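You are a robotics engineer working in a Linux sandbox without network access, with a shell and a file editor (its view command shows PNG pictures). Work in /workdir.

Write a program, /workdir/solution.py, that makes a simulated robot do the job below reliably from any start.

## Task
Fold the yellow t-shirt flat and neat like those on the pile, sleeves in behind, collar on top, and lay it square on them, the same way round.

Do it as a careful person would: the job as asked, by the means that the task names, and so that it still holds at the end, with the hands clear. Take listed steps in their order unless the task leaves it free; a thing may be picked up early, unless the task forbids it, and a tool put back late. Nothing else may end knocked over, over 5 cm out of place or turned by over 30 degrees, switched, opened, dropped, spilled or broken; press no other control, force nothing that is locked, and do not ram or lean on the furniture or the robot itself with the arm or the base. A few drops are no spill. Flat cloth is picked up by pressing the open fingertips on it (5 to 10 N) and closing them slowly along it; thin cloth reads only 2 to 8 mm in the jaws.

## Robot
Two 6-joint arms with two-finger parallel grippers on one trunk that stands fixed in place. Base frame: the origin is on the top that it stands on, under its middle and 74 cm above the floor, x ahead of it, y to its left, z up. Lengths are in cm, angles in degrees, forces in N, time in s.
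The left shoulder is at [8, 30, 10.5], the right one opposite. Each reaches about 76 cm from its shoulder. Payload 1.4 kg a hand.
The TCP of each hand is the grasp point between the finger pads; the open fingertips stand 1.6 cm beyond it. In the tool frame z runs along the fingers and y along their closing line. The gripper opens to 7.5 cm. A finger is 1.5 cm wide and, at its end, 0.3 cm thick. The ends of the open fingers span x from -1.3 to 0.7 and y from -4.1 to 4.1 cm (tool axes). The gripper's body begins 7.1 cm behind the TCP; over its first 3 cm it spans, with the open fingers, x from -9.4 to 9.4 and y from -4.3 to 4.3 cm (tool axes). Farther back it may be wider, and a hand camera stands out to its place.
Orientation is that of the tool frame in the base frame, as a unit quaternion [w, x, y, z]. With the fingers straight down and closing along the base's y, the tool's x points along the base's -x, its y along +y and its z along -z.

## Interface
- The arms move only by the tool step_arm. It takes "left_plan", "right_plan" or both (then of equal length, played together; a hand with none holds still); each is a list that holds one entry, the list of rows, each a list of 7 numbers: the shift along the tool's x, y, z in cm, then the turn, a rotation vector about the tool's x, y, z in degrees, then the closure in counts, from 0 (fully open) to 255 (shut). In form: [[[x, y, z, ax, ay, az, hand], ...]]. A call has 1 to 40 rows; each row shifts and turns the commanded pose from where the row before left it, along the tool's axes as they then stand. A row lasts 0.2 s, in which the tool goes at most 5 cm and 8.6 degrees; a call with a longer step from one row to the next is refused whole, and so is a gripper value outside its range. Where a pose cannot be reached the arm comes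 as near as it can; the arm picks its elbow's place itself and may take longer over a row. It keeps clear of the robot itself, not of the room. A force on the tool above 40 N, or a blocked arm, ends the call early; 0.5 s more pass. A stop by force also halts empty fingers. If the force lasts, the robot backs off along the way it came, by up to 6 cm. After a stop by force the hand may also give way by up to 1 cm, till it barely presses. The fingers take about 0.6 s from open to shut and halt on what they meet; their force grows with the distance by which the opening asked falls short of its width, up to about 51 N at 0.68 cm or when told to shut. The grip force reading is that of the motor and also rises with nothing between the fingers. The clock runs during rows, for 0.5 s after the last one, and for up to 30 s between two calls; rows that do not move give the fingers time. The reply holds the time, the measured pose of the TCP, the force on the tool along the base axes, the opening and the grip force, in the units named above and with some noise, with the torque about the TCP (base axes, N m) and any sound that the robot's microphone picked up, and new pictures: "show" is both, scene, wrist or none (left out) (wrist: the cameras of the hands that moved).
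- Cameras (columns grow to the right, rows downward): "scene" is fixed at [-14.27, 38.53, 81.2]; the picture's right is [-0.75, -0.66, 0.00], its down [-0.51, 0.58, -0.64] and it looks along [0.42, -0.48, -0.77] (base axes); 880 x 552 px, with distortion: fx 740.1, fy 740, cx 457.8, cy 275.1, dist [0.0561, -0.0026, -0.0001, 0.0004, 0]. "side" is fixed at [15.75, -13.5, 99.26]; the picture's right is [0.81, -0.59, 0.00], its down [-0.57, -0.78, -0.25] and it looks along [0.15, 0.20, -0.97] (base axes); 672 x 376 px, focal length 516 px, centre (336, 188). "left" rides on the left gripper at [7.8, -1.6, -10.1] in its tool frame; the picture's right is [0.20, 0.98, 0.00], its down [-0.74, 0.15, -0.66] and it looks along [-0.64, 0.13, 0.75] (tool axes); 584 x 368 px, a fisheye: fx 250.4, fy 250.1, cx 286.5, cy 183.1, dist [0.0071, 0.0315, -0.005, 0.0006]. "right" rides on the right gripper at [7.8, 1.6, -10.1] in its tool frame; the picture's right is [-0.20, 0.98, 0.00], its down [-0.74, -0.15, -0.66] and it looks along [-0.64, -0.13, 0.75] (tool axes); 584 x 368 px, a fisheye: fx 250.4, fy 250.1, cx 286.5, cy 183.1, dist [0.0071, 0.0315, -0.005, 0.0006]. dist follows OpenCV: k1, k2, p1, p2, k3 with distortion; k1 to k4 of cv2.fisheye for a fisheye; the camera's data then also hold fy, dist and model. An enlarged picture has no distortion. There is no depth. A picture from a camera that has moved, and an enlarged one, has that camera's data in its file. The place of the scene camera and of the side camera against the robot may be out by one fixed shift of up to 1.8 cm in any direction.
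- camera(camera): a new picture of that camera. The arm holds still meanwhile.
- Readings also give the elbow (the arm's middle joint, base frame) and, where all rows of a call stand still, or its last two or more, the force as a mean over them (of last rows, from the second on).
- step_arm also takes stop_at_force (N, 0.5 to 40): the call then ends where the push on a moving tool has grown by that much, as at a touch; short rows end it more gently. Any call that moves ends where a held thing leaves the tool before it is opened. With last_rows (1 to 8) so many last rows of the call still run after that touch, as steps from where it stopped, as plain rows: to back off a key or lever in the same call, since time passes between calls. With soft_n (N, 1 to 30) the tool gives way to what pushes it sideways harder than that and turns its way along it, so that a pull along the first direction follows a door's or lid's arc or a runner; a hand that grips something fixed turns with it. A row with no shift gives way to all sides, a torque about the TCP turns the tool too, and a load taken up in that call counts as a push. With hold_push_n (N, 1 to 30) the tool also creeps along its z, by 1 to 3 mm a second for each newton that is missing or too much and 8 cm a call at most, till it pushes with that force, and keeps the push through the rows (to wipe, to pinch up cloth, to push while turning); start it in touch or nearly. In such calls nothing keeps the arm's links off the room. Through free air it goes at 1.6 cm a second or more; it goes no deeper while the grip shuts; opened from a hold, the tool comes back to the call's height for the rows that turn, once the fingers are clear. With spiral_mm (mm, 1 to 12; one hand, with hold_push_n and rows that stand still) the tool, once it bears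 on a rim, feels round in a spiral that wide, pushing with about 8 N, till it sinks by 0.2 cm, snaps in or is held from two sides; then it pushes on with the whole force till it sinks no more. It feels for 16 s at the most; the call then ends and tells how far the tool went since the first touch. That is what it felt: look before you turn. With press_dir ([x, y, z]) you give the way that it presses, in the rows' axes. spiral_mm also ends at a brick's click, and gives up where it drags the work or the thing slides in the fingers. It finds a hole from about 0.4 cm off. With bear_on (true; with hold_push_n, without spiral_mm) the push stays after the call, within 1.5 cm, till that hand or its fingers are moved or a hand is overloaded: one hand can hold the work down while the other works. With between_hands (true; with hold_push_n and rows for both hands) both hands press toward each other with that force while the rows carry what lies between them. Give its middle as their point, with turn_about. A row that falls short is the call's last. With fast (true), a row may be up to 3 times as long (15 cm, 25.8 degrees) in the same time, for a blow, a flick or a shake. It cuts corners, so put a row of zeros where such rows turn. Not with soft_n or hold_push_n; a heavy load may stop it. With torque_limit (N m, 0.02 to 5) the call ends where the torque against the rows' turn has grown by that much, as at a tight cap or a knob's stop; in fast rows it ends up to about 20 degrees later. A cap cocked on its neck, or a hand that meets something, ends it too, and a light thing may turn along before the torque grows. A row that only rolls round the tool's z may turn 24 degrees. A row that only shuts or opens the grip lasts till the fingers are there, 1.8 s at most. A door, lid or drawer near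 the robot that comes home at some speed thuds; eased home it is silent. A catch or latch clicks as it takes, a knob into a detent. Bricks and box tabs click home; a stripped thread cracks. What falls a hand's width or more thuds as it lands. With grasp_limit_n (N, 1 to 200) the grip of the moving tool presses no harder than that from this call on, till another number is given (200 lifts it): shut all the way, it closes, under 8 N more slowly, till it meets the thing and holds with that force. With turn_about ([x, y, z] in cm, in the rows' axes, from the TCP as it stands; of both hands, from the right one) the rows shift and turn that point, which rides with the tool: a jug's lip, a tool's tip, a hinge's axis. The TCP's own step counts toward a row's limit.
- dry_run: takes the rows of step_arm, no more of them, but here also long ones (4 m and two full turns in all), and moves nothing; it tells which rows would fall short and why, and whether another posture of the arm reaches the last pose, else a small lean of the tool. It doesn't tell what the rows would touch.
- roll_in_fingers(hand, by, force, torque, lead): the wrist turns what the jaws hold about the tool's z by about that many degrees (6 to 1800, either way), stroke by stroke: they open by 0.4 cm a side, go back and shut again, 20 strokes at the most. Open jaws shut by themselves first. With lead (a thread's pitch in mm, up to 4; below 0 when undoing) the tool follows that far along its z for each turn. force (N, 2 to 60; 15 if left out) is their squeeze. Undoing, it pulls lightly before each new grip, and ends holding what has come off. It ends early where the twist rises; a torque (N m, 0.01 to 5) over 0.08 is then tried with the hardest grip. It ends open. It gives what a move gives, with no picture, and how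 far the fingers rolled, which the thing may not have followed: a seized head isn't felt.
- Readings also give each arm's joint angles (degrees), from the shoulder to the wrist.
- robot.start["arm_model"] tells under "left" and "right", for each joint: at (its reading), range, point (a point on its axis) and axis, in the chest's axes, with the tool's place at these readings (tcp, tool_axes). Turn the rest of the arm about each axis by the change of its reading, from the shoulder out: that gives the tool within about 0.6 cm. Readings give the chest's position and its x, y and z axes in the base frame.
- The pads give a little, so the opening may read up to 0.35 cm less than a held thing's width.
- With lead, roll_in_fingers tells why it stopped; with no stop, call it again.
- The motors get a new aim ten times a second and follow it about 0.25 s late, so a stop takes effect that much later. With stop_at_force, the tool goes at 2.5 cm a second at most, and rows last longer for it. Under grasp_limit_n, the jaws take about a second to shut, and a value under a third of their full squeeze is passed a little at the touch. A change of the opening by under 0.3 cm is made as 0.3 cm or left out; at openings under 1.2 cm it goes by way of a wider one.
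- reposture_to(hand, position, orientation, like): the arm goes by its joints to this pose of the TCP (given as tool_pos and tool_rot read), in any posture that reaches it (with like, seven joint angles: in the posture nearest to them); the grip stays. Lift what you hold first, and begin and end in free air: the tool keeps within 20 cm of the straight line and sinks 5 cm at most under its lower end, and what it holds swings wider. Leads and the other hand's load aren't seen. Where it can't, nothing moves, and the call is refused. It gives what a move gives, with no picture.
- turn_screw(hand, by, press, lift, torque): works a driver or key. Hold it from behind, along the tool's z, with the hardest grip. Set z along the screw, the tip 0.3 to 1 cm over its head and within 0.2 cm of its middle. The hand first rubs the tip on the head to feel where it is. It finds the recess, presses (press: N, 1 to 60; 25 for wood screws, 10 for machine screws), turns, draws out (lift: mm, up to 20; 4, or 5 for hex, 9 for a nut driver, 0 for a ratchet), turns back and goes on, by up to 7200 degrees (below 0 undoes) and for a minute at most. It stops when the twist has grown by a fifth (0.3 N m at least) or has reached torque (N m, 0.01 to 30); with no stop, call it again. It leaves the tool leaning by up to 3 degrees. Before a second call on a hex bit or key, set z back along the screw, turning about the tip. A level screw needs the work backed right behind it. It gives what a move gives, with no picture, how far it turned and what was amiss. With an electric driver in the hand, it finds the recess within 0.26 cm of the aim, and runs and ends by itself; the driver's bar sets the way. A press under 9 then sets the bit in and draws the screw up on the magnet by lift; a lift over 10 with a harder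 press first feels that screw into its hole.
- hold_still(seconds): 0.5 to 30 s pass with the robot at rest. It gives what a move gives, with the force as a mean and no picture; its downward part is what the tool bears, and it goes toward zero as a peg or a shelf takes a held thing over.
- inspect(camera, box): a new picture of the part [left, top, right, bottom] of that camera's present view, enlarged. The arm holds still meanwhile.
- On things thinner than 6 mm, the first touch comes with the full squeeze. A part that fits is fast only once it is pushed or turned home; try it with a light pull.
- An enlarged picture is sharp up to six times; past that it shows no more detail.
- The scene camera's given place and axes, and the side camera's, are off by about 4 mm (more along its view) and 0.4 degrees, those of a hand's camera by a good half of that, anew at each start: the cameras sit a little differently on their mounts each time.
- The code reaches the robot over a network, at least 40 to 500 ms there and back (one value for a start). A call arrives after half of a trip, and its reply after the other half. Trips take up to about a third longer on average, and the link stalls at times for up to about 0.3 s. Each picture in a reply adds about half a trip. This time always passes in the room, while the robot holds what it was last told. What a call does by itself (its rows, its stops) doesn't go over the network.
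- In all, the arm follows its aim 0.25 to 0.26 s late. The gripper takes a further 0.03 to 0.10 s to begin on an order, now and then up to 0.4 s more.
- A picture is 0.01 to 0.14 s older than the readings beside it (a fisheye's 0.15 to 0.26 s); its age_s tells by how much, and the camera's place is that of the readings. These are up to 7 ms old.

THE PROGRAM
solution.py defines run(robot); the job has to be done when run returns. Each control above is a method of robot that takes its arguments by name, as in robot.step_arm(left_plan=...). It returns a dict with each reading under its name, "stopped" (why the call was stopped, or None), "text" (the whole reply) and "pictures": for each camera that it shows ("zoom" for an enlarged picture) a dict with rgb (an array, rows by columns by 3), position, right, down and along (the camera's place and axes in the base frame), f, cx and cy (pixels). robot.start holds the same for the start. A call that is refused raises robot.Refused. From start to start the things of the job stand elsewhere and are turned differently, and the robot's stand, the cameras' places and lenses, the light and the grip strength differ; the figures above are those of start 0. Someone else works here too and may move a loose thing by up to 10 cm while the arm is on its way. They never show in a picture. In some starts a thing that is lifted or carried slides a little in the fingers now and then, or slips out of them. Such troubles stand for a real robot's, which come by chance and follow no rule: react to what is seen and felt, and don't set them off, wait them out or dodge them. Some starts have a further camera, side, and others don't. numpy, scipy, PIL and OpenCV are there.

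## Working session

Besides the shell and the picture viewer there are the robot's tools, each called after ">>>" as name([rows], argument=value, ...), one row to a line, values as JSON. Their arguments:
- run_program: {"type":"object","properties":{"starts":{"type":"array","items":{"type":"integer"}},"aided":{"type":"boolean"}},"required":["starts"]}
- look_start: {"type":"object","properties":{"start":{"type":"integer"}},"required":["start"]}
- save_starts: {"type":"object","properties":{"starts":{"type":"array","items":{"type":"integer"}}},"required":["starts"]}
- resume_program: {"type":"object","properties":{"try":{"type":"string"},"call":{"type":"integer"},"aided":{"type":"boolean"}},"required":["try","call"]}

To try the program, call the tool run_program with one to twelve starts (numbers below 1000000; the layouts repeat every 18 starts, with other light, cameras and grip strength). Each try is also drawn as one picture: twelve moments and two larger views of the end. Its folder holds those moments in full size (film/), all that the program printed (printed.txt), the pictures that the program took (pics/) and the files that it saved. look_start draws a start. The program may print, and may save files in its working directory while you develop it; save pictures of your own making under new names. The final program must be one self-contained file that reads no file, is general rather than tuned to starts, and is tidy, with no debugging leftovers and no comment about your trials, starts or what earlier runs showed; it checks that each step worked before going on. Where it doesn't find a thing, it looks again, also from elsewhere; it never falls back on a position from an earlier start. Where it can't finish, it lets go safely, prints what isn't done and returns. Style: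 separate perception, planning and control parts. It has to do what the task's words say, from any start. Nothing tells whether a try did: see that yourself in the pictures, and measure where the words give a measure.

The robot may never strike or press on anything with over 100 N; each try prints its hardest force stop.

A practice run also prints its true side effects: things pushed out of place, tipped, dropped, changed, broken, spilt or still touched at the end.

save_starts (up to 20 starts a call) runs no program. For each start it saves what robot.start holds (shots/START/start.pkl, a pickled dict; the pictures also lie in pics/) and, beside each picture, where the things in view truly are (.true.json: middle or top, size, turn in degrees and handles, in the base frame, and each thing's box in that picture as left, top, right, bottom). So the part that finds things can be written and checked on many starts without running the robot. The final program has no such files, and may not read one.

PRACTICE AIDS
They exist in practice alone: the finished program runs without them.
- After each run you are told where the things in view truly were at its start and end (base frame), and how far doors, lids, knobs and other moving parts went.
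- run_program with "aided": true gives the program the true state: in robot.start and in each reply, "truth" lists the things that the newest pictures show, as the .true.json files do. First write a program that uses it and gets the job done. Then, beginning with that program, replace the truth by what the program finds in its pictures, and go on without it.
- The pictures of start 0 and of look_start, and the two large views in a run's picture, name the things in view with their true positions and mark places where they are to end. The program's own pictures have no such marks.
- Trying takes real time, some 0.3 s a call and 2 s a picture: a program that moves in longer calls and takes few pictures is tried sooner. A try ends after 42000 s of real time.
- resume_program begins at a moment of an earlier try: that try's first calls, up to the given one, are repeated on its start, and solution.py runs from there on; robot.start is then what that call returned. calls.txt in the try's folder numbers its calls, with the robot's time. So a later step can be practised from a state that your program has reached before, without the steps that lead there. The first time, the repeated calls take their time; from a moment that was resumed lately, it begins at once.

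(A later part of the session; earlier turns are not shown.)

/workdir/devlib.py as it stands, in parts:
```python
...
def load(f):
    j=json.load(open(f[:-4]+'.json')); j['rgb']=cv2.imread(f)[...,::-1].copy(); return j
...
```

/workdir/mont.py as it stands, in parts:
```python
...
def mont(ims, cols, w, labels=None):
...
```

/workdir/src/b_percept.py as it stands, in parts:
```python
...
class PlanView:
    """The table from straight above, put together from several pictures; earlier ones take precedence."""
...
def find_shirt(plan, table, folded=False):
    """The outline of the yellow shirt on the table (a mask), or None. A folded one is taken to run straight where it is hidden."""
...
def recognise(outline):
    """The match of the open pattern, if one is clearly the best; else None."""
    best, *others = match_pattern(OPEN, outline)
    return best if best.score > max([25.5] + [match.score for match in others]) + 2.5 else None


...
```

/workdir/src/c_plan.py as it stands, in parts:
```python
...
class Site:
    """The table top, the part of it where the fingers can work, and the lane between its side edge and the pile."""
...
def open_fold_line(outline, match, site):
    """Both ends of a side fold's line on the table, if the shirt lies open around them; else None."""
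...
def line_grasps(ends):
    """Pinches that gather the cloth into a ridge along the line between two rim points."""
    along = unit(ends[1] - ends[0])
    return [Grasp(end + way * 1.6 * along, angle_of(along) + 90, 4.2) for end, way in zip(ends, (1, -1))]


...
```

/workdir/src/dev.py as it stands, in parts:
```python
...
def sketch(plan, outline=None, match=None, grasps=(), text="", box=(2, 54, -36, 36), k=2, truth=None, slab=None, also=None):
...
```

View /workdir/tmp/a.jpg

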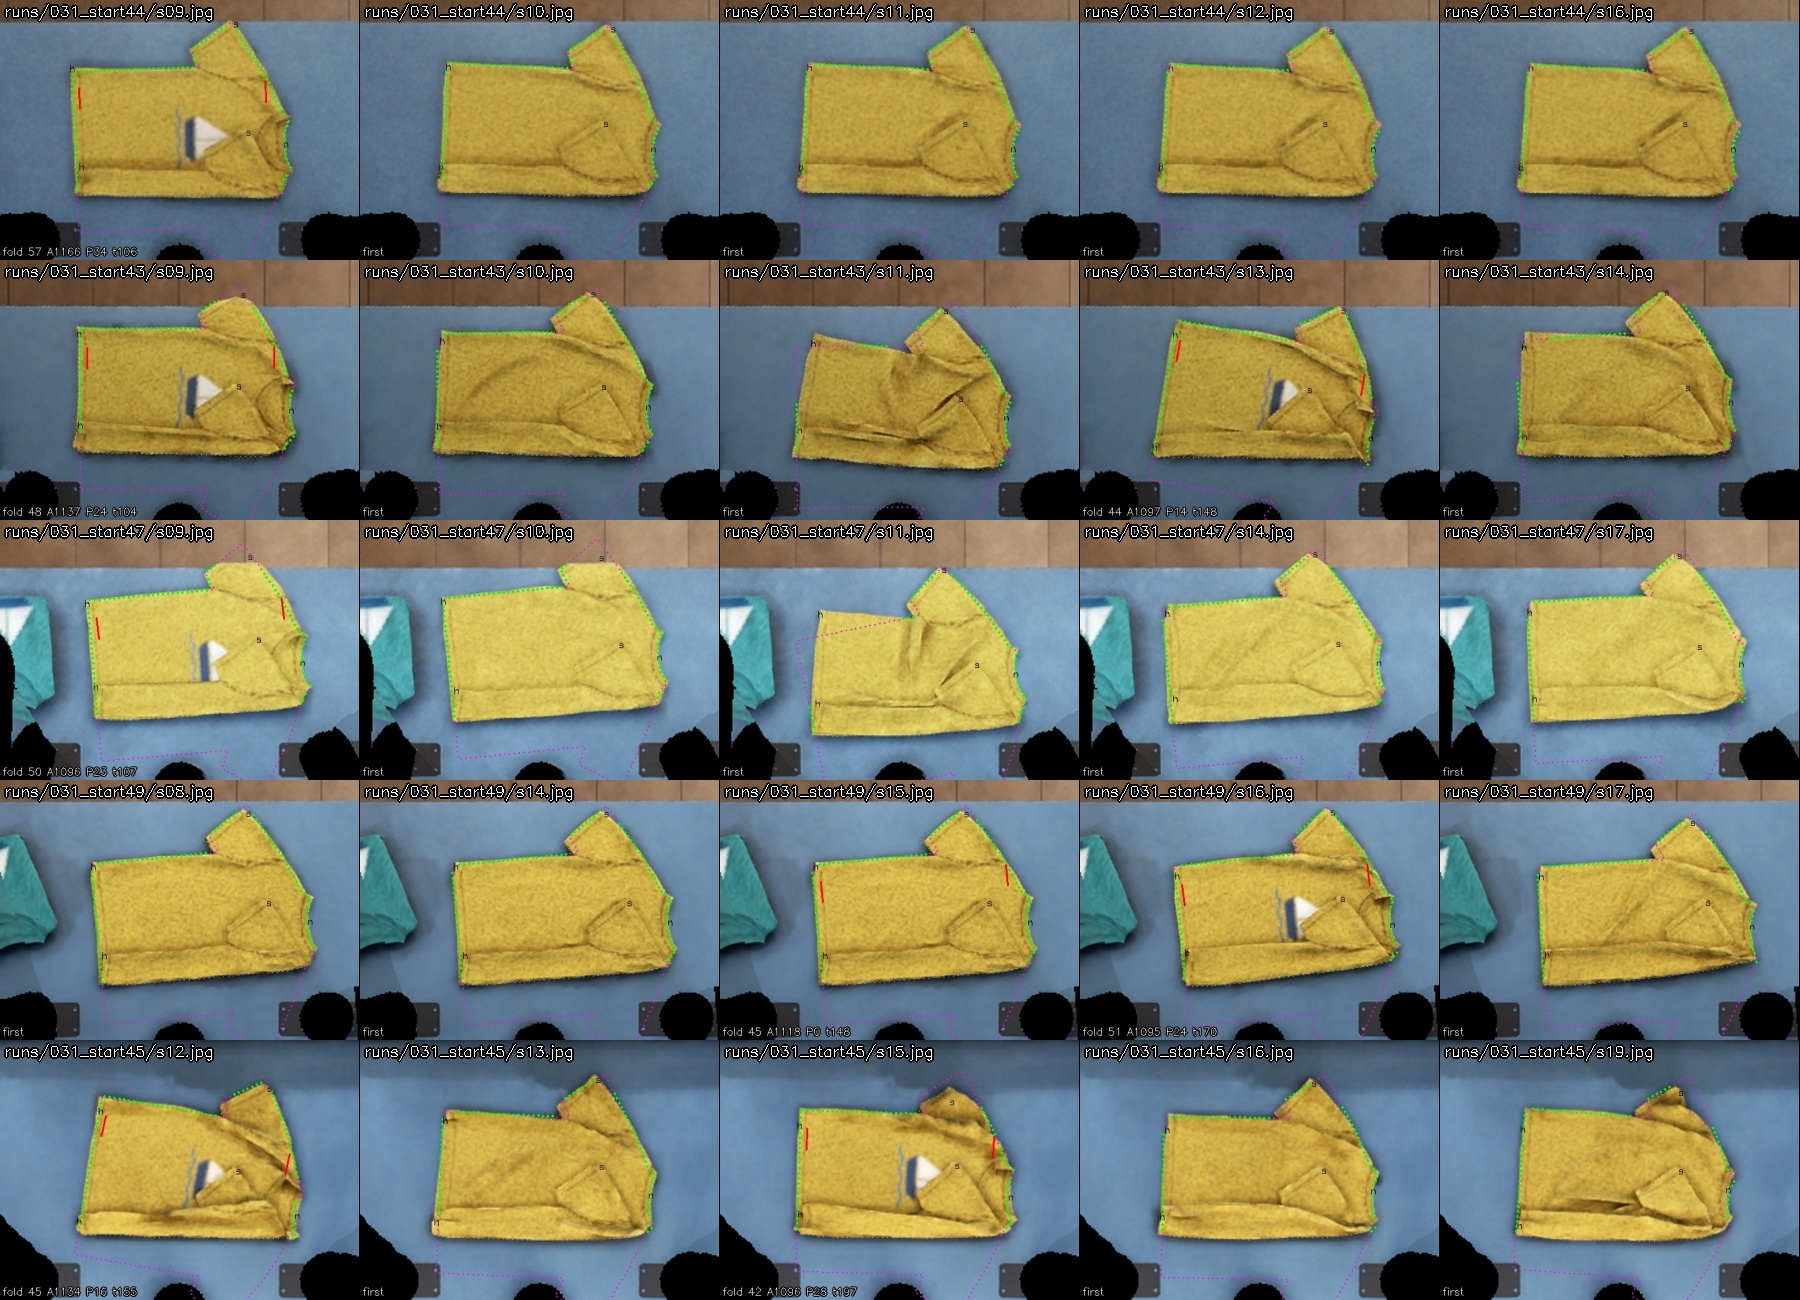

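```bash
cd /workdir && for s in 43 44 45 47 48 49 51 52 53; do echo -n "$s: "; awk '/^== /{p=q; q=$3; n=$2} /NOTE near/{if(p=="fold") printf "%s[%s %s %s] ", n,$3,$4,$5}' runs/031_start$s/log.txt; echo; done; cat > tmp/z.py <<'E'
exec(open('devlib.py').read())
def plan_of(f):
    z=np.load(f); p=PlanView([],[]); p.rgb,p.seen=z['rgb'],z['seen']; return p
if __name__=='__main__':
    ims=[];L=[]
    for s,n in [(44,9),(49,7),(49,16),(49,19),(47,16),(47,19),(45,15),(43,13)]:
        for k in (n,n+1):
            p=plan_of(f'runs/031_start{s}/s{k:02d}.npz'); site=Site([50,-40,60]); o=find_shirt(p,site.table); m=recognise(o)
            g=line_grasps(open_fold_line(o,m,site)) if k==n else []
            ims.append(sketch(p,None,m,g,box=(10,50,-31,1),k=3)); L.append(f'{s} {k}')
    cv2.imwrite('tmp/a.jpg',mont(ims[::2]+ims[1::2],8,240,L[::2]+L[1::2]),[1,92])
    cv2.imwrite('tmp/a.jpg',mont(ims,6,310,L),[1,92])
E
python tmp/z.py
```

```text
43: s10[9.2 7.8 0.2] s14[9.7 7.2 0.3] 
44: s10[8.9 9.7 0.3] 
45: s13[7.8 9.2 0.2] s16[7.2 8.5 0.3] s19[7.1 10.3 0.3] 
47: s10[9.6 8.8 0.2] s14[7.9 7.4 0.2] s17[7.5 8.1 0.3] s20[6.7 7.9 0.2] 
48: s16[9.1 9.1 0.2] 
49: s08[9.0 8.6 0.2] s17[6.0 8.4 0.3] s20[5.5 8.1 0.4] s23[5.3 8.4 0.3] 
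51: s09[8.8 7.8 0.2] s13[8.6 9.1 0.2] s19[7.4 9.1 0.3] s22[8.3 7.9 0.2] 
52: s09[8.2 9.7 0.4] s18[9.4 9.8 0.5] 
53: s10[9.3 8.9 0.4] s14[8.9 9.2 0.4] 
```

View /workdir/tmp/a.jpg

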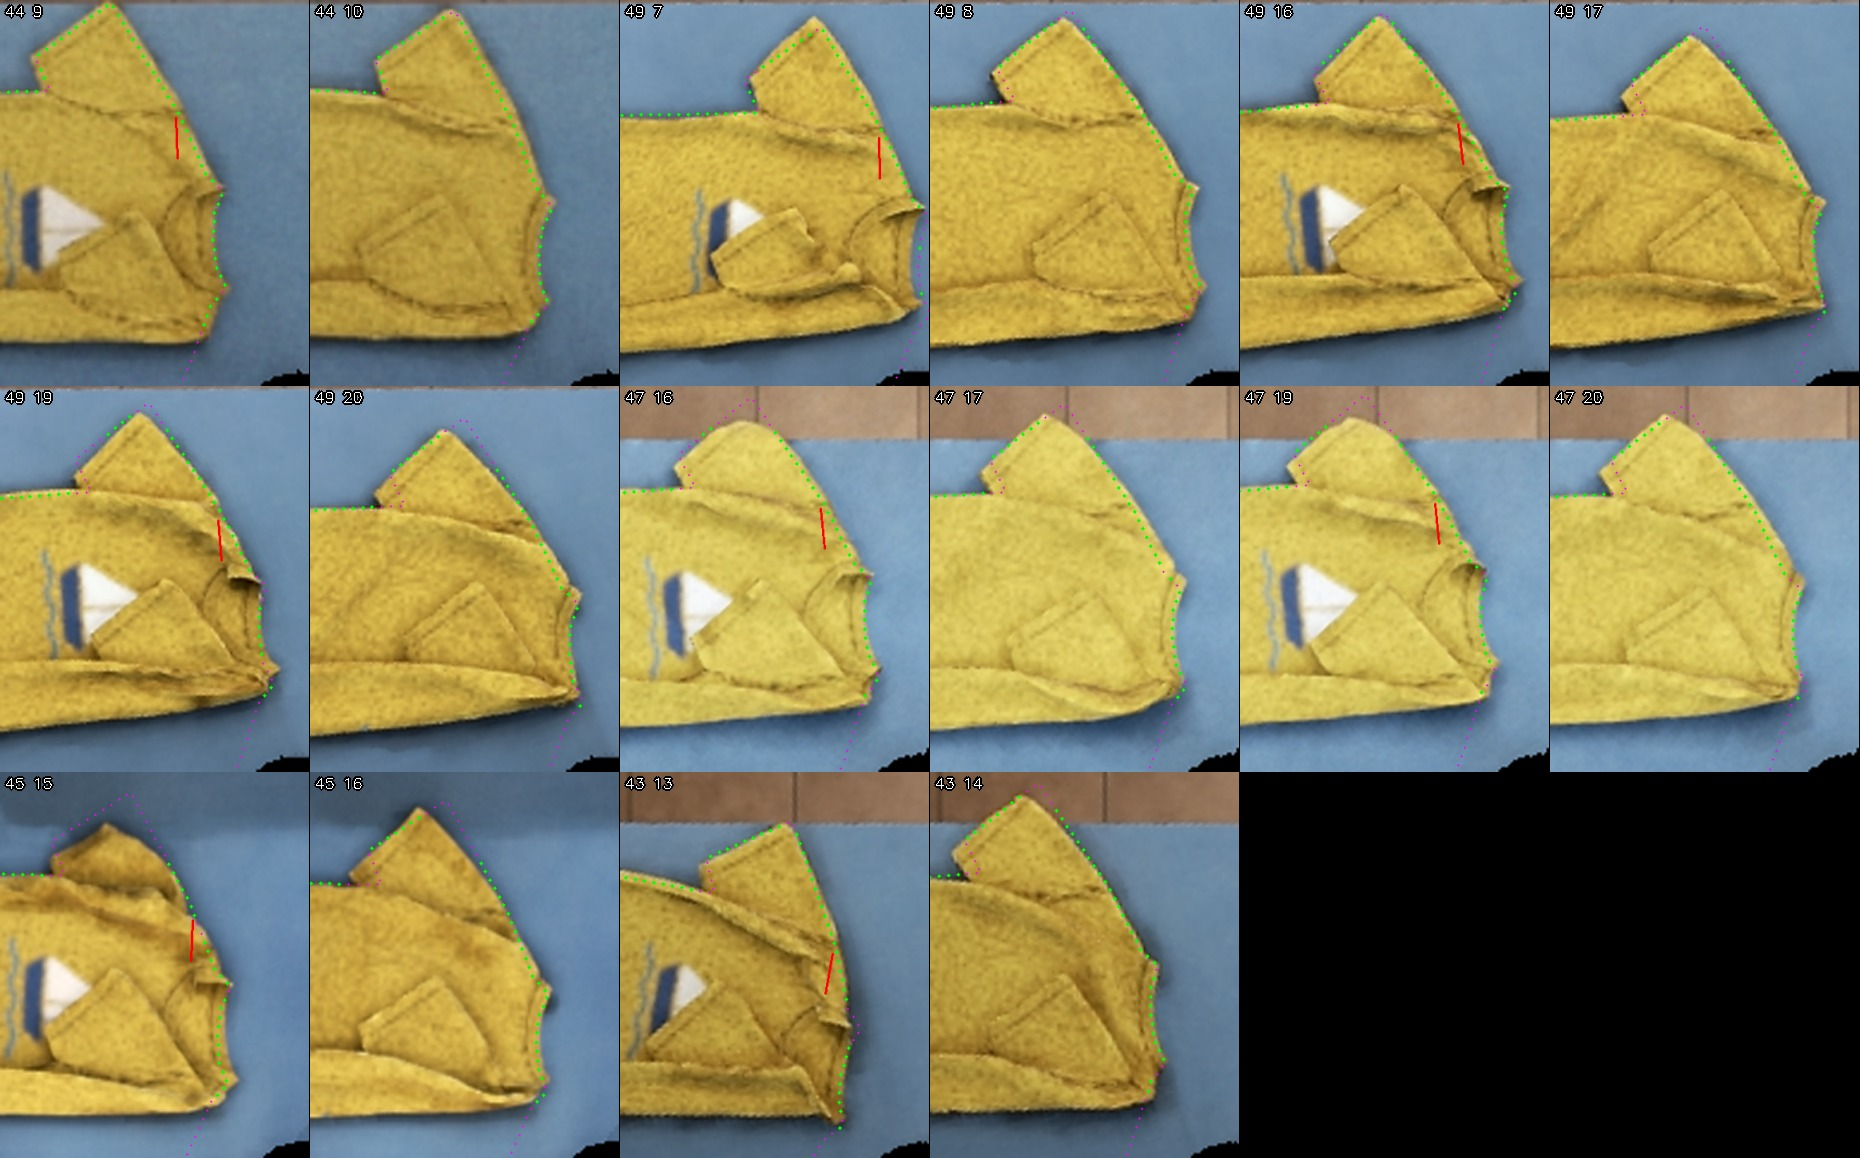

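```bash
cd /workdir && wc -l src/* solution.py && cat src/d_control.py
```

```text
   244 src/a_model.py
   386 src/b_percept.py
   574 src/c_plan.py
   555 src/d_control.py
    71 src/dev.py
  1834 solution.py
  3664 total

# ======================================================================================
# Control
# ======================================================================================

ROW_SECONDS = 0.2


class Interrupted(Exception):
    """A motion ended early or a grip failed; the step has to be planned anew."""


class FellShort(Interrupted):
    """An arm could not follow its rows all the way."""


class Unfinished(Exception):
    """The job cannot be finished."""


class Arms:
    """Turns legs into rows for step_arm and keeps track of what was commanded."""

    def __init__(self, robot):
        self.robot, self.reading = robot, robot.start
        chest = np.array(robot.start["chest position"])
        self.chains = {hand: Chain(hand, robot.start["arm_model"][hand], chest) for hand in HANDS}
        self.sent, self.aim = {}, {}
        for hand in HANDS:
            self._adopt(hand, self.width(hand) if self.width(hand) > 2.5 else 0.0)

    def rot(self, hand):
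        return matrix_of(self.reading[hand + "_tool_rot"])

    def tip(self, hand):
        return self.reading[hand + "_tool_pos"] + self.rot(hand) @ TIP_IN_TOOL

    def width(self, hand):
        return self.reading[hand + "_width"]

    def holds(self, hand):
        return self.aim[hand].gap == 0 and 0.08 < self.width(hand) < 3.5

    def balls(self):
        return np.concatenate([np.c_[chain.balls(self.tip(hand), self.rot(hand)), chain.radii]
                               for hand, chain in self.chains.items()])

    def _adopt(self, hand, gap):
        """Takes the measured pose as the commanded one, as the robot does after a stop."""
        rot = self.rot(hand)
        lean = unit(rot[:2, 2]) * np.degrees(np.arccos(np.clip(-rot[2, 2], -1, 1)))
        bearing = self.chains[hand].bearing(self.tip(hand))
        yaw = bearing + wrapped(angle_of((leaning(lean).T @ rot @ FINGERS_DOWN)[:2, 0]) - bearing)
        self.sent[hand] = np.array(self.reading[hand + "_tool_pos"]), rot
        self.aim[hand] = Aim(self.tip(hand), yaw, tuple(lean), gap)

    def _between(self, hand, leg, shares):
        return between(self.chains[hand], self.aim[hand].vector(), leg.aims.get(hand, self.aim[hand]).vector(), shares, leg.swing)

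    def _row(self, hand, aim, rot):
        pos, before = self.sent[hand]
        spin = Rotation.from_matrix(before.T @ rot).as_rotvec(degrees=True)
        spin *= min(1.0, 25.0 / max(length(spin), 1e-9))
        rot = before @ Rotation.from_rotvec(spin, degrees=True).as_matrix()
        self.sent[hand] = aim[:3] - rot @ TIP_IN_TOOL, rot
        shift = before.T @ (self.sent[hand][0] - pos)
        return [round(float(v), 4) for v in (*shift, *spin)] + [int(np.clip(round(255 * (1 - aim[6] / FULL_GAP)), 0, 255))]

    def _rows(self, leg, hands):
        probe = np.linspace(0, 1, 17)
        rows_needed = np.full(len(probe) - 1, leg.seconds / ROW_SECONDS / (len(probe) - 1))
        for hand in hands:
            aims = self._between(hand, leg, probe)
            rots = Rotation.from_matrix(orient(self.chains[hand], aims)[0])
            spin = np.degrees((rots[:-1].inv() * rots[1:]).magnitude()) / 20
            travel = length(np.diff(aims[:, :3], axis=0)) / (leg.speed * ROW_SECONDS)
            rows_needed = np.maximum(rows_needed, np.maximum(spin, travel))
        total = np.r_[0, np.cumsum(rows_needed)]
        shares = np.interp(np.linspace(0, total[-1], int(np.ceil(total[-1] - 1e-6)) + 1)[1:], total, probe)
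        rows = {}
        for hand in hands:
            aims = self._between(hand, leg, shares)
            rows[hand] = [self._row(hand, aim, rot) for aim, rot in zip(aims, orient(self.chains[hand], aims)[0])]
            self.aim[hand] = leg.aims.get(hand, self.aim[hand])
        return rows

    def move(self, *legs):
        hands = [hand for hand in HANDS if any(hand in leg.aims for leg in legs)]
        parts = [self._rows(leg, hands) for leg in legs]
        rows = {hand: [row for part in parts for row in part[hand]] for hand in hands}
        for first in range(0, len(rows[hands[0]]), 40):
            plans = {hand + "_plan": [rows[hand][first:first + 40]] for hand in hands}
            steps = np.array(list(plans.values()))
            fast = bool(length(steps[..., :3]).max() > 4.95 or length(steps[..., 3:6]).max() > 8.5)
            t0, s0 = time.time(), self.reading["time"]  # dev
            try:
                self.reading = self.robot.step_arm(fast=fast, **plans)
            except self.robot.Refused as refusal:
                self.reading = {**self.reading, "stopped": f"refused: {refusal}"}
            log(f"t={self.reading['time']} rows {steps.shape[2]} sim {self.reading['time']-s0:.1f} real {time.time()-t0:.0f}", self.reading["stopped"] or "", *[l for l in self.reading["text"].split("\n") if not l.startswith(("left_", "right_", "chest", "time")) and "joints allow" not in l])  # dev
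            for h in hands: log("   ", h, "aim", self.aim[h].vector(), "err", self.tip(h) - self.aim[h].pos, "w", self.width(h), "F", self.reading[h + "_wrist_force"])  # dev
            log_truth(self.reading)  # dev
            if self.reading["stopped"] or "out of reach" in self.reading["text"]:
                for hand in hands:
                    self._adopt(hand, self.width(hand) if self.width(hand) > 2.5 else 0.0)
                raise Interrupted(self.reading["stopped"]) if self.reading["stopped"] else FellShort("a pose was out of reach")


class Eyes:
    """Takes pictures. Plan views come from the fixed cameras, the steepest first."""

    def __init__(self, robot, arms):
        self.robot, self.arms = robot, arms
        views = {name: View(picture) for name, picture in robot.start["pictures"].items() if name not in HANDS}
        self.shifts = {name: camera_shift(views[name]) for name in sorted(views, key=lambda name: views[name].axes[2, 2])}
        self.on_hands = {hand: self.view(hand).moved(arms.tip(hand), arms.rot(hand).T, 0.0) for hand in HANDS}

    def view(self, camera):
        reply = self.robot.camera(camera=camera)
        log_truth(reply); log_picture(camera, reply)  # dev
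        view = View(reply["pictures"][camera], self.shifts.get(camera, 0.0))
        if camera in HANDS:
            view.block(self.arms.tip(camera) + (SHUT_FINGERS - TIP_IN_TOOL) @ self.arms.rot(camera).T)
        return view

    def plan(self, z):
        return PlanView([self.view(camera) for camera in self.shifts], self.arms.balls(), z)


class Moves:
    """The motions that the job is made of."""

    def __init__(self, arms, eyes, postures):
        self.arms, self.eyes, self.postures = arms, eyes, postures
        self.released = []

    def _releasing(self, hands, drift=(0.0, 0.0)):
        """Legs that open the hands and raise them, drifting off the cloth and, if they are close together, apart."""
        line = (self.arms.aim["left"].pos - self.arms.aim["right"].pos)[:2]
        apart = 0.6 * unit(line) * (length(line) < 22)

        def shifted(times, up):
            return {hand: aim.to(aim.pos + times * at_height(drift + SIDE[hand] * apart, 0.6) + up * UP, gap=max(aim.gap, 3.5))
                    for hand, aim in self.arms.aim.items() if hand in hands}

        return [Leg(shifted(1, 0), seconds=0.4), Leg(shifted(2, 1)), Leg(self.postures.near(shifted(2, 6)), 30)]

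    def travel(self, aims, before=(), after=()):
        """Takes the empty hands through free air to the aims, with other legs before and after; tries again where they fall short."""
        for _ in range(3):
            starts = dict(self.arms.aim)
            for leg in before:
                starts.update(leg.aims)
            try:
                return self.arms.move(*before, *self.postures.route(starts, aims), *after)
            except FellShort:
                before = self._releasing(aims)
        raise Interrupted("a hand does not get where it should")

    def rest(self, hands=HANDS, before=(), place=(31.0, 42.0, 14.0)):
        """Takes the hands aside, out of the cameras' way."""
        self.travel({hand: Aim(np.array(place) * [1, SIDE[hand], 1], SIDE[hand] * -10.0, gap=4.5) for hand in hands}, before)

    def look_from(self, aims):
        (hand,) = aims
        self.travel(aims, after=[Leg(aims, seconds=0.4)])
        return self.eyes.view(hand)

    def _check_grip(self, hands):
        if not all(self.arms.holds(hand) for hand in hands):
            raise Interrupted("a hand holds no cloth")

    def _track(self, frame, outline, part, shift):
        """The shirt's frame as it lies now, judged by a part of its rim that should have moved by about this shift."""
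        plan = self.eyes.plan(outline.z)
        if on_grid(grown(plan.seen, -1.5), outline.rim[part] + shift).sum() * RIM_STEP < 25:
            log("NOTE blind")  # dev
            return Frame(frame.origin + shift, frame.angle)
        now = find_shirt(plan, self.postures.site.table)
        found = now and follow(frame, outline, part, now, shift)
        keep(plan, now, text="track " + (f"{found.origin - frame.origin} {found.angle - frame.angle:.1f} for {shift}" if found else "lost"))  # dev
        if not found:
            raise Interrupted("the shirt has been moved")
        return found

    def _approach(self, aims, clear):
        """Brings the open hands just above the aims."""
        high = {hand: aim.raised(clear) for hand, aim in aims.items()}
        self.travel(self.postures.splayed(high)[1] if len(high) == 2 else high,
                    after=[Leg({hand: aim.raised(2.5) for hand, aim in aims.items()}, 25)])

    def _pinch(self, aims, clear=7.0):
        """Presses the open fingertips on the cloth, closes them along it and lifts it a little."""
        self._approach(aims, clear)
        down = {hand: self.postures.pressing(hand, aim) for hand, aim in aims.items()}
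        shut = {hand: aim.to(gap=0.0) for hand, aim in down.items()}
        self.arms.move(Leg(down, seconds=0.4), Leg(down), Leg(shut), Leg(shut),
                       Leg({hand: aim.raised(3.0, gap=0.0) for hand, aim in aims.items()}, seconds=0.4))
        self._check_grip(aims)

    def _let_go(self, hands, drift=(0.0, 0.0)):
        self.released = [self.arms.aim[hand].pos[:2] for hand in hands]
        self.rest(hands, self._releasing(hands, drift))

    def drag_out(self, aims):
        """Lets the shirt hang from one hand and lays it down at full length."""
        self._pinch(aims, 12.0)
        (hand,) = aims
        side, chain, site = SIDE[hand], self.arms.chains[hand], self.postures.site

        def at(y, z):
            place = np.array([site.centre[0] - 3, y, z])
            return {hand: Aim(place, chain.bearing(place))}

        start, end = np.clip([-side * 19, side * 23], site.lane[0] + 2, site.lane[1] - 2)
        self.arms.move(Leg(at(0.5 * aims[hand].pos[1], 35)), Leg(at(start, 57)), Leg(at(start, 50)), Leg(at(start, 57)),
                       Leg(at(end - side * 8, 18), 35), Leg(at(end, 3), 35))
        self._check_grip(aims)
        self._let_go(aims)

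    def _stretch(self, aims, taut):
        """Takes the shirt in both hands, lifts it and, unless it lay taut between them, moves them apart until it pulls."""
        self._pinch(aims)
        line = aims["left"].pos - aims["right"].pos
        yaws = {hand: aim.yaw + wrapped(90 - angle_of(line)) for hand, aim in aims.items()}
        lifted = {hand: aim.to(aim.pos + 12 * UP - SIDE[hand] * unit(line), gap=0.0) for hand, aim in aims.items()}
        span = length(line) - 2
        legs = [Leg(self.postures.near(lifted)), Leg(self.postures.abreast(span, yaws, 33, 41))]
        while True:
            span += 5
            self.arms.move(*legs, Leg(self.postures.abreast(span, yaws, 33, 41)))
            self._check_grip(HANDS)
            reached, legs = self.arms.tip("left")[1] - self.arms.tip("right")[1], []
            if span - reached > 3 or span > 54:
                return reached - 0.3 * (span - reached), yaws
            if taut:
                return span, yaws

    def spread(self, aims, taut=False):
        """Shakes the shirt out between both hands and draws it onto the table toward the robot."""
        span, yaws = self._stretch(aims, taut)
        path = 2 * [(33, 33, 45), (33, 42, 45)] + [(50, 38, 35), (50, 33, 25), (29.5, 16, 30), (18.5, 4, 25), (15.5, 1.5, 15)]
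        self.arms.move(*(Leg(self.postures.abreast(span, yaws, x, z), speed) for x, z, speed in path))
        self._check_grip(HANDS)
        self._let_go(HANDS, (-0.8, 0.0))

    def flip(self, flip, outline, frame):
        """Takes an edge of the shirt in both hands and lays it over."""
        self._pinch(flip.aims)
        *arc, last = flip.course(self.postures, self._track(frame, outline, flip.still, flip.drag()))[1]
        self.arms.move(*(Leg(stop, 14) for stop in arc), Leg(last, 12))
        self._check_grip(HANDS)
        self._let_go(HANDS, 1.7 * flip.way)

    def shove(self, hand, start, end):
        """Slides the shirt along by pressing the open fingertips on it."""
        self._approach({hand: start.raised(3.5)}, 7.0)
        end = end.to(end.pos + 0.5 * unit(at_height(end.pos - start.pos, 0.0)))
        self.arms.move(Leg({hand: start}, seconds=0.8), Leg({hand: start}), Leg({hand: end}, 12, max(abs(end.yaw - start.yaw) / 50, 0.8)),
                       Leg({hand: end}), Leg({hand: end.raised(8.0)}, 20))

    def _feel_for_table(self, hand, aim):
        """Lowers the hand by little steps, and returns how far above this aim it meets the table."""
        for up in np.arange(1.4, -2.0, -0.6):
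            self.arms.move(Leg({hand: aim.raised(up)}, 2.5))
            if self.arms.tip(hand)[2] - self.arms.aim[hand].pos[2] > 1.3:
                break
        return self.arms.tip(hand)[2] - aim.pos[2]

    def scoop(self, hand, scoop, outline, packet):
        """Takes the packet by all the layers of its folded end and lifts it."""
        self.travel({hand: scoop.outside.raised(9.0)}, after=[Leg({hand: scoop.outside.raised(3.5)}, 12)])
        if length(self._track(packet, outline, outline.sure, np.zeros(2)).origin - packet.origin) > 2.5:
            raise Interrupted("the shirt has been moved")
        up = self._feel_for_table(hand, scoop.outside) + 0.2
        log("NOTE z0", up)  # dev
        self.arms.move(Leg({hand: scoop.outside.raised(up)}, 4), Leg({hand: scoop.inside.raised(up)}, 6), Leg({hand: scoop.inside.raised(up)}),
                       Leg({hand: scoop.shut}, seconds=0.8), Leg({hand: scoop.shut}))
        self.eyes.view(hand)  # dev
        self._check_grip([hand])
        self.arms.move(*(Leg({hand: aim}, 14) for aim in scoop.lifting))
        self._check_grip([hand])

    def lay(self, laying):
        """Carries the hanging packet to the pile and lays it down."""
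        hand = laying.hand
        self.arms.move(*(replace(leg, speed=20, seconds=1.6) for leg in self.postures.route(self.arms.aim, {hand: laying.above})))
        self.eyes.view(hand)  # dev
        self._check_grip([hand])
        self.arms.move(*(Leg({hand: aim}, 12) for aim in laying.lowering), Leg({hand: laying.lowering[-1]}),
                       *(Leg({hand: aim}, 12, 0.6) for aim in laying.leaving))
        self.released = []

    def put_down(self):
        """After a mishap: lays whatever hangs in the hands in the middle of the table, and clears them."""
        released = self.released
        for _ in range(3):
            try:
                held = [hand for hand in HANDS if self.arms.holds(hand) and self.arms.tip(hand)[2] > 7]
                idle = [hand for hand in HANDS if hand not in held]
                if idle:
                    self._let_go(idle)
                    self.released = released
                if held:
                    centre = self.postures.site.centre
                    aims = {hand: Aim(at_height(centre + [-2, SIDE[hand] * 14], 4.0), SIDE[hand] * -20.0) for hand in held}
                    high = {hand: aim.to(at_height(aim.pos, max(self.arms.tip(hand)[2], 25.0))) for hand, aim in aims.items()}
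                    self.arms.move(*self.postures.route(self.arms.aim, high), Leg(aims, 30))
                    self._let_go(held)
                return
            except Interrupted:
                continue


class Job:
    """The steps of the job. Each looks first, acts only if the shirt lies as it should, and returns the next step."""

    MOST_STEPS = 70

    def __init__(self, robot):
        self.arms = Arms(robot)
        self.eyes = Eyes(robot, self.arms)
        self.edges = find_table(self.eyes.plan(0.0))
        self.postures = Postures(self.arms.chains, Site(self.edges))
        self.moves = Moves(self.arms, self.eyes, self.postures)
        self.rng = np.random.default_rng(0)
        self.pile = self.lookout = self.correction = self.direction = None
        self.steps_left, self.repeats, self.misses, self.stalls, self.restarts = self.MOST_STEPS, 0, 0, 0, 0

    def work(self):
        step = self.survey
        while step:
            if self.steps_left == 0:
                raise Unfinished("the shirt did not come to lie neatly on the pile")
            self.steps_left -= 1
            log("STEP", step.__name__, self.arms.reading["time"]); check_cap(self, step)  # dev
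            try:
                following, self.misses = step(), 0
            except Interrupted:
                log("TROUBLE", sys.exc_info()[1])  # dev
                self.moves.put_down()
                following, self.misses = step, self.misses + 1
            step, self.repeats = following, self.repeats + 1 if following == step else 0

    def _note_pile(self, frame):
        self.pile = Slab(frame.origin, frame.angle)
        self.postures.site = Site(self.edges, self.pile)

    def _sight_pile(self, guess):
        """Looks for the pile with the hands' cameras, first at a rough placing of it, till one has it in full view."""
        sweep = [Frame(self.arms.chains[hand].foot + 17 * heading(SIDE[hand] * bearing), SIDE[hand] * bearing)
                 for bearing in (55, 15, 100, -30) for hand in HANDS]
        tries = 0
        while guess or sweep:
            guess = guess or sweep.pop(0)
            self.lookout = self.postures.lookout(self.eyes.on_hands, Slab(guess.origin, guess.angle))
            view = self.moves.look_from(self.lookout)
            plan = PlanView([view], [], PILE_RIM_HEIGHT)
            found = find_pile(plan)
            if found: keep_pile(plan, found)  # dev
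            if found and found.fit.mean() > 0.4 and on_grid(plan.seen, found.place(FOLDED.points)).mean() > 0.95 - 0.1 * tries:
                return view, found
            guess, tries = (found, tries + 1) if tries < 3 else (None, 0)
        raise Unfinished("the pile was not found")

    def _locate_pile(self, guess):
        """Notes where the pile lies for the fingers, and how the view of it from the lookout has to be corrected."""
        view, found = self._sight_pile(guess)
        self._note_pile(found)
        for _ in range(2):
            plan = PlanView([self.moves.look_from(self.postures.close_look(self.pile))], [], PILE_RIM_HEIGHT)
            found = find_pile(plan, self.pile.angle)
            if found: keep_pile(plan, found)  # dev
            change = length(found.place(FOLDED.middle) - self.pile.middle()) if found else np.inf
            if change < 6:
                self._note_pile(Slab(found.origin, found.angle).moved(found.place(FOLDED.middle), self.pile.angle))
            if change < 2:
                break
        self.correction = camera_error(view, self.pile)
        log("NOTE correction", self.correction)  # dev
        self.moves.rest()

    def _find_shirt(self, z):
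        """The shirt's outline. Where the fixed cameras show too little of it, the hands' cameras look too."""
        site, plan = self.postures.site, self.eyes.plan(z)
        outline = find_shirt(plan, site.table)
        places = [self.pile.middle(), site.centre, site.centre + [-5, 35], site.centre - [5, 35]]
        while places and (outline is None or outline.sure.mean() < 0.6):
            if outline:
                places.sort(key=lambda place: length(outline.rim[~outline.sure] - place).mean())
            plan.add(self.moves.look_from(self.postures.lookout(self.eyes.on_hands, self.pile.moved(places.pop(0), 90.0))), [])
            self.moves.rest()
            outline = find_shirt(plan, site.table)
        if outline is None or outline.sure.sum() < 20:
            raise Unfinished("the yellow shirt was not found on the table")
        self.plan = plan  # dev
        return outline

    def _passes(self, flaw):
        """Whether to go on with work of this flaw. The demand eases with each new beginning, and ends when no other is possible."""
        log("NOTE flaw", round(float(flaw), 2))  # dev
        return flaw <= (1 + 0.15 * self.restarts if self.steps_left > 14 else 3)

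    def _begin_anew(self):
        self.restarts, self.moves.released = self.restarts + 1, []
        return self.open_up

    def _shove(self, outline, frame, goal):
        """Slides the shirt on the table toward a goal. Tells whether that could be done."""
        shove = self.repeats < 6 and goal and plan_shove(self.postures, outline, frame, goal, 0.6)
        if shove:
            hand, start, end = shove
            self.moves.shove(hand, self.postures.pressing(hand, start), self.postures.pressing(hand, end))
            self.direction = frame.angle + end.yaw - start.yaw
            self.moves.rest([hand])
        return bool(shove)

    def survey(self):
        """Finds the table's edges and the pile."""
        self.moves.rest()
        self.edges = find_table(self.eyes.plan(0.0))
        self._locate_pile(find_pile(self.eyes.plan(PILE_RIM_HEIGHT))
                          or find_pile(PlanView([self.eyes.view(hand) for hand in HANDS], [], PILE_RIM_HEIGHT)))
        log("site", self.postures.site.front, self.postures.site.lane, self.pile)  # dev
        return self.open_up

    def open_up(self):
        """One move toward a shirt that lies open. The last one lays it face down, with its near side folded onto its back."""
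        outline = self._find_shirt(0.4)
        site, match = self.postures.site, recognise(outline)
        note = f" {match and round(match.score)} A{area_of(outline.mask):.0f} P{area_of(outline.printed):.0f} t{self.arms.reading['time']:.0f}"  # dev
        line = open_fold_line(outline, match, site) if match and self.misses < 3 else None
        aims = line is not None and self.postures.share(line_grasps(line))
        if aims:
            keep(self.plan, outline, match, line_grasps(line), "fold" + note)  # dev
            across = (aims["left"].pos - aims["right"].pos)[:2]
            flap_ahead = (line[0] - match.place(OPEN.middle)) @ turned(across, -90) > 0
            self.moves.spread(aims, taut=True)
            self.direction, self.stalls = 90.0 * np.sign(across @ heading(match.angle)), 0
            return self.fold_far_side if flap_ahead and print_area(outline, match) > 2.5 else self.open_up
        depth, choices = min(3.0 + self.misses, 5.0), []
        self.stalls = self.stalls + 1 if match and self.stalls < 6 else 0
        if self.stalls:
            choices = (shoulder_grasps if self.stalls in (4, 6) else side_grasps)(outline, match, site, depth)
        tag = "corner" if not choices else "shoulder" if self.stalls in (4, 6) else "side"  # dev
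        choices += corner_grasps(outline, site, self.moves.released, depth, self.rng)
        possible = list(itertools.islice(filter(None, map(self.postures.share, choices)), max(self.misses, 1)))
        aims = possible[-1] if possible else plan_fetch(self.postures, outline, self.pile)
        if not aims:
            raise Unfinished("the yellow shirt lies out of reach")
        keep(self.plan, outline, match, [Grasp(a.pos[:2], a.yaw + 90, a.gap) for a in aims.values()], tag + note)  # dev
        (self.moves.spread if len(aims) == 2 else self.moves.drag_out)(aims)
        return self.open_up

    def fold_far_side(self):
        """Folds the far side and sleeve onto the shirt's back, which leaves a strip."""
        outline = self._find_shirt(0.4)
        match = recognise(outline)
        keep(self.plan, outline, match, text="first")  # dev
        if not match or abs(wrapped(match.angle - self.direction)) > 30 or print_area(outline, match) > 2.5:
            return self.open_up
        if not self._passes(near_side_flaw(outline, match)):
            return self.open_up
        beyond = match.place(np.array(SLEEVE_TIP) * [1, far_side(match)])[0] - min(self.postures.site.front, 50.0)
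        if beyond > -1.0:
            moved = self._shove(outline, match, Frame(match.origin - [beyond + 2.2, 0], match.angle))
            return self.fold_far_side if moved else self.open_up
        flip = self.misses < 3 and self._passes(far_side_flaw(match)) and plan_side_flip(self.postures, outline, match)
        if not flip:
            return self.open_up
        self.moves.flip(flip, outline, match)
        return self.fold_hem

    def fold_hem(self):
        """Folds the strip's hem onto its shoulders, which leaves a packet."""
        outline = self._find_shirt(1.0)
        strip = fit_slab(outline, self.direction)
        keep(self.plan, outline, slab=strip, text="strip")  # dev
        if self.misses > 3 or not self._passes(strip.flaw(SHIRT_LENGTH)):
            return self._begin_anew()
        flip = plan_hem_flip(self.postures, outline, strip)
        if flip:
            self.moves.flip(flip, outline, strip)
            return self.check_pile
        return self.fold_hem if self._shove(outline, strip, place_for_hem_flip(self.postures, outline, strip)) else self._begin_anew()

    def check_pile(self):
        """Looks at the pile again, since it may have been moved."""
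        self._locate_pile(self.pile)
        return self.carry

    def carry(self):
        """Turns the packet face up and lays it on the pile."""
        outline = self._find_shirt(PACKET_RIM_HEIGHT)
        packet = fit_slab(outline, self.direction)
        keep(self.plan, outline, slab=packet, text="packet")  # dev
        if self.pile.outside(packet.middle()) < 0:
            return self.square_up
        if self.misses > 3 or not self._passes(packet.flaw(PACKET_LENGTH)) or print_area(outline, packet) > 20:
            return self._begin_anew()
        laying = plan_laying(self.postures, packet, self.pile)
        if laying is None:
            raise Unfinished("the shirt is folded, but the pile is out of reach")
        hand, quarter = laying.hand, -laying.quarter
        scoop = plan_scoop(self.postures, hand, quarter, packet)
        if scoop:
            log("NOTE laying", hand, laying.quarter, laying.cost)  # dev
            self.moves.scoop(hand, scoop, outline, packet)
            self.moves.lay(laying)
            return self.square_up
        return self.carry if self._shove(outline, packet, place_for_scoop(self.postures, hand, quarter, packet)) else self._begin_anew()

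    def square_up(self):
        """Slides the shirt square on the pile, or takes it off again if it is not neat. Returns None when the job is done."""
        view = self.moves.look_from(self.lookout).corrected(self.correction)
        plan = PlanView([view], [], PILE_HEIGHT + PACKET_RIM_HEIGHT)
        outline = find_shirt(plan, self.pile.outside(GRID) < 16, folded=True)
        if outline is None:
            self.moves.rest()
            return self._begin_anew()
        self._note_pile(moved_pile(PlanView([view], [], PILE_RIM_HEIGHT), self.pile) or self.pile)
        laid = fit_slab(outline, self.pile.angle)
        keep_laid(plan, outline, laid, self.pile)  # dev
        flaw = 0.7 * laid.flaw(FOLDED_LENGTH) if print_area(outline, laid) > 8 else np.inf
        askew = length(laid.middle() - self.pile.middle()) + 0.2 * abs(wrapped(laid.angle - self.pile.angle))
        if askew > 1.0 + 0.1 * self.repeats and self.repeats < 6 and flaw < 2:
            goal = laid.moved(self.pile.middle(), self.pile.angle)
            shove = plan_shove(self.postures, outline, laid, goal, PILE_HEIGHT + 0.5 - 0.15 * self.repeats)
            if shove:
                self.moves.shove(*shove)
                return self.square_up
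        if askew < 2.2 and flaw <= 1.2:
            return None
        aims = self.steps_left > 14 and plan_fetch(self.postures, outline, self.pile)
        if not aims:
            raise Unfinished("the shirt lies on the pile, but not neatly")
        check_cap(self, self.open_up, 0)  # dev
        self.moves.drag_out(aims)
        self.restarts += 1
        return self.open_up


def run(robot):
    cv2.setNumThreads(1)
    log_truth(robot.start)  # dev
    job = Job(robot)
    try:
        job.work()
    except Unfinished as reason:
        print(f"Not done: {reason}.")
        job.moves.put_down()
    try:
        job.moves.rest(place=(30.0, 22.0, 28.0))
    except Interrupted as trouble:
        print(f"Not done: the hands are not clear of the work ({trouble}).")
```

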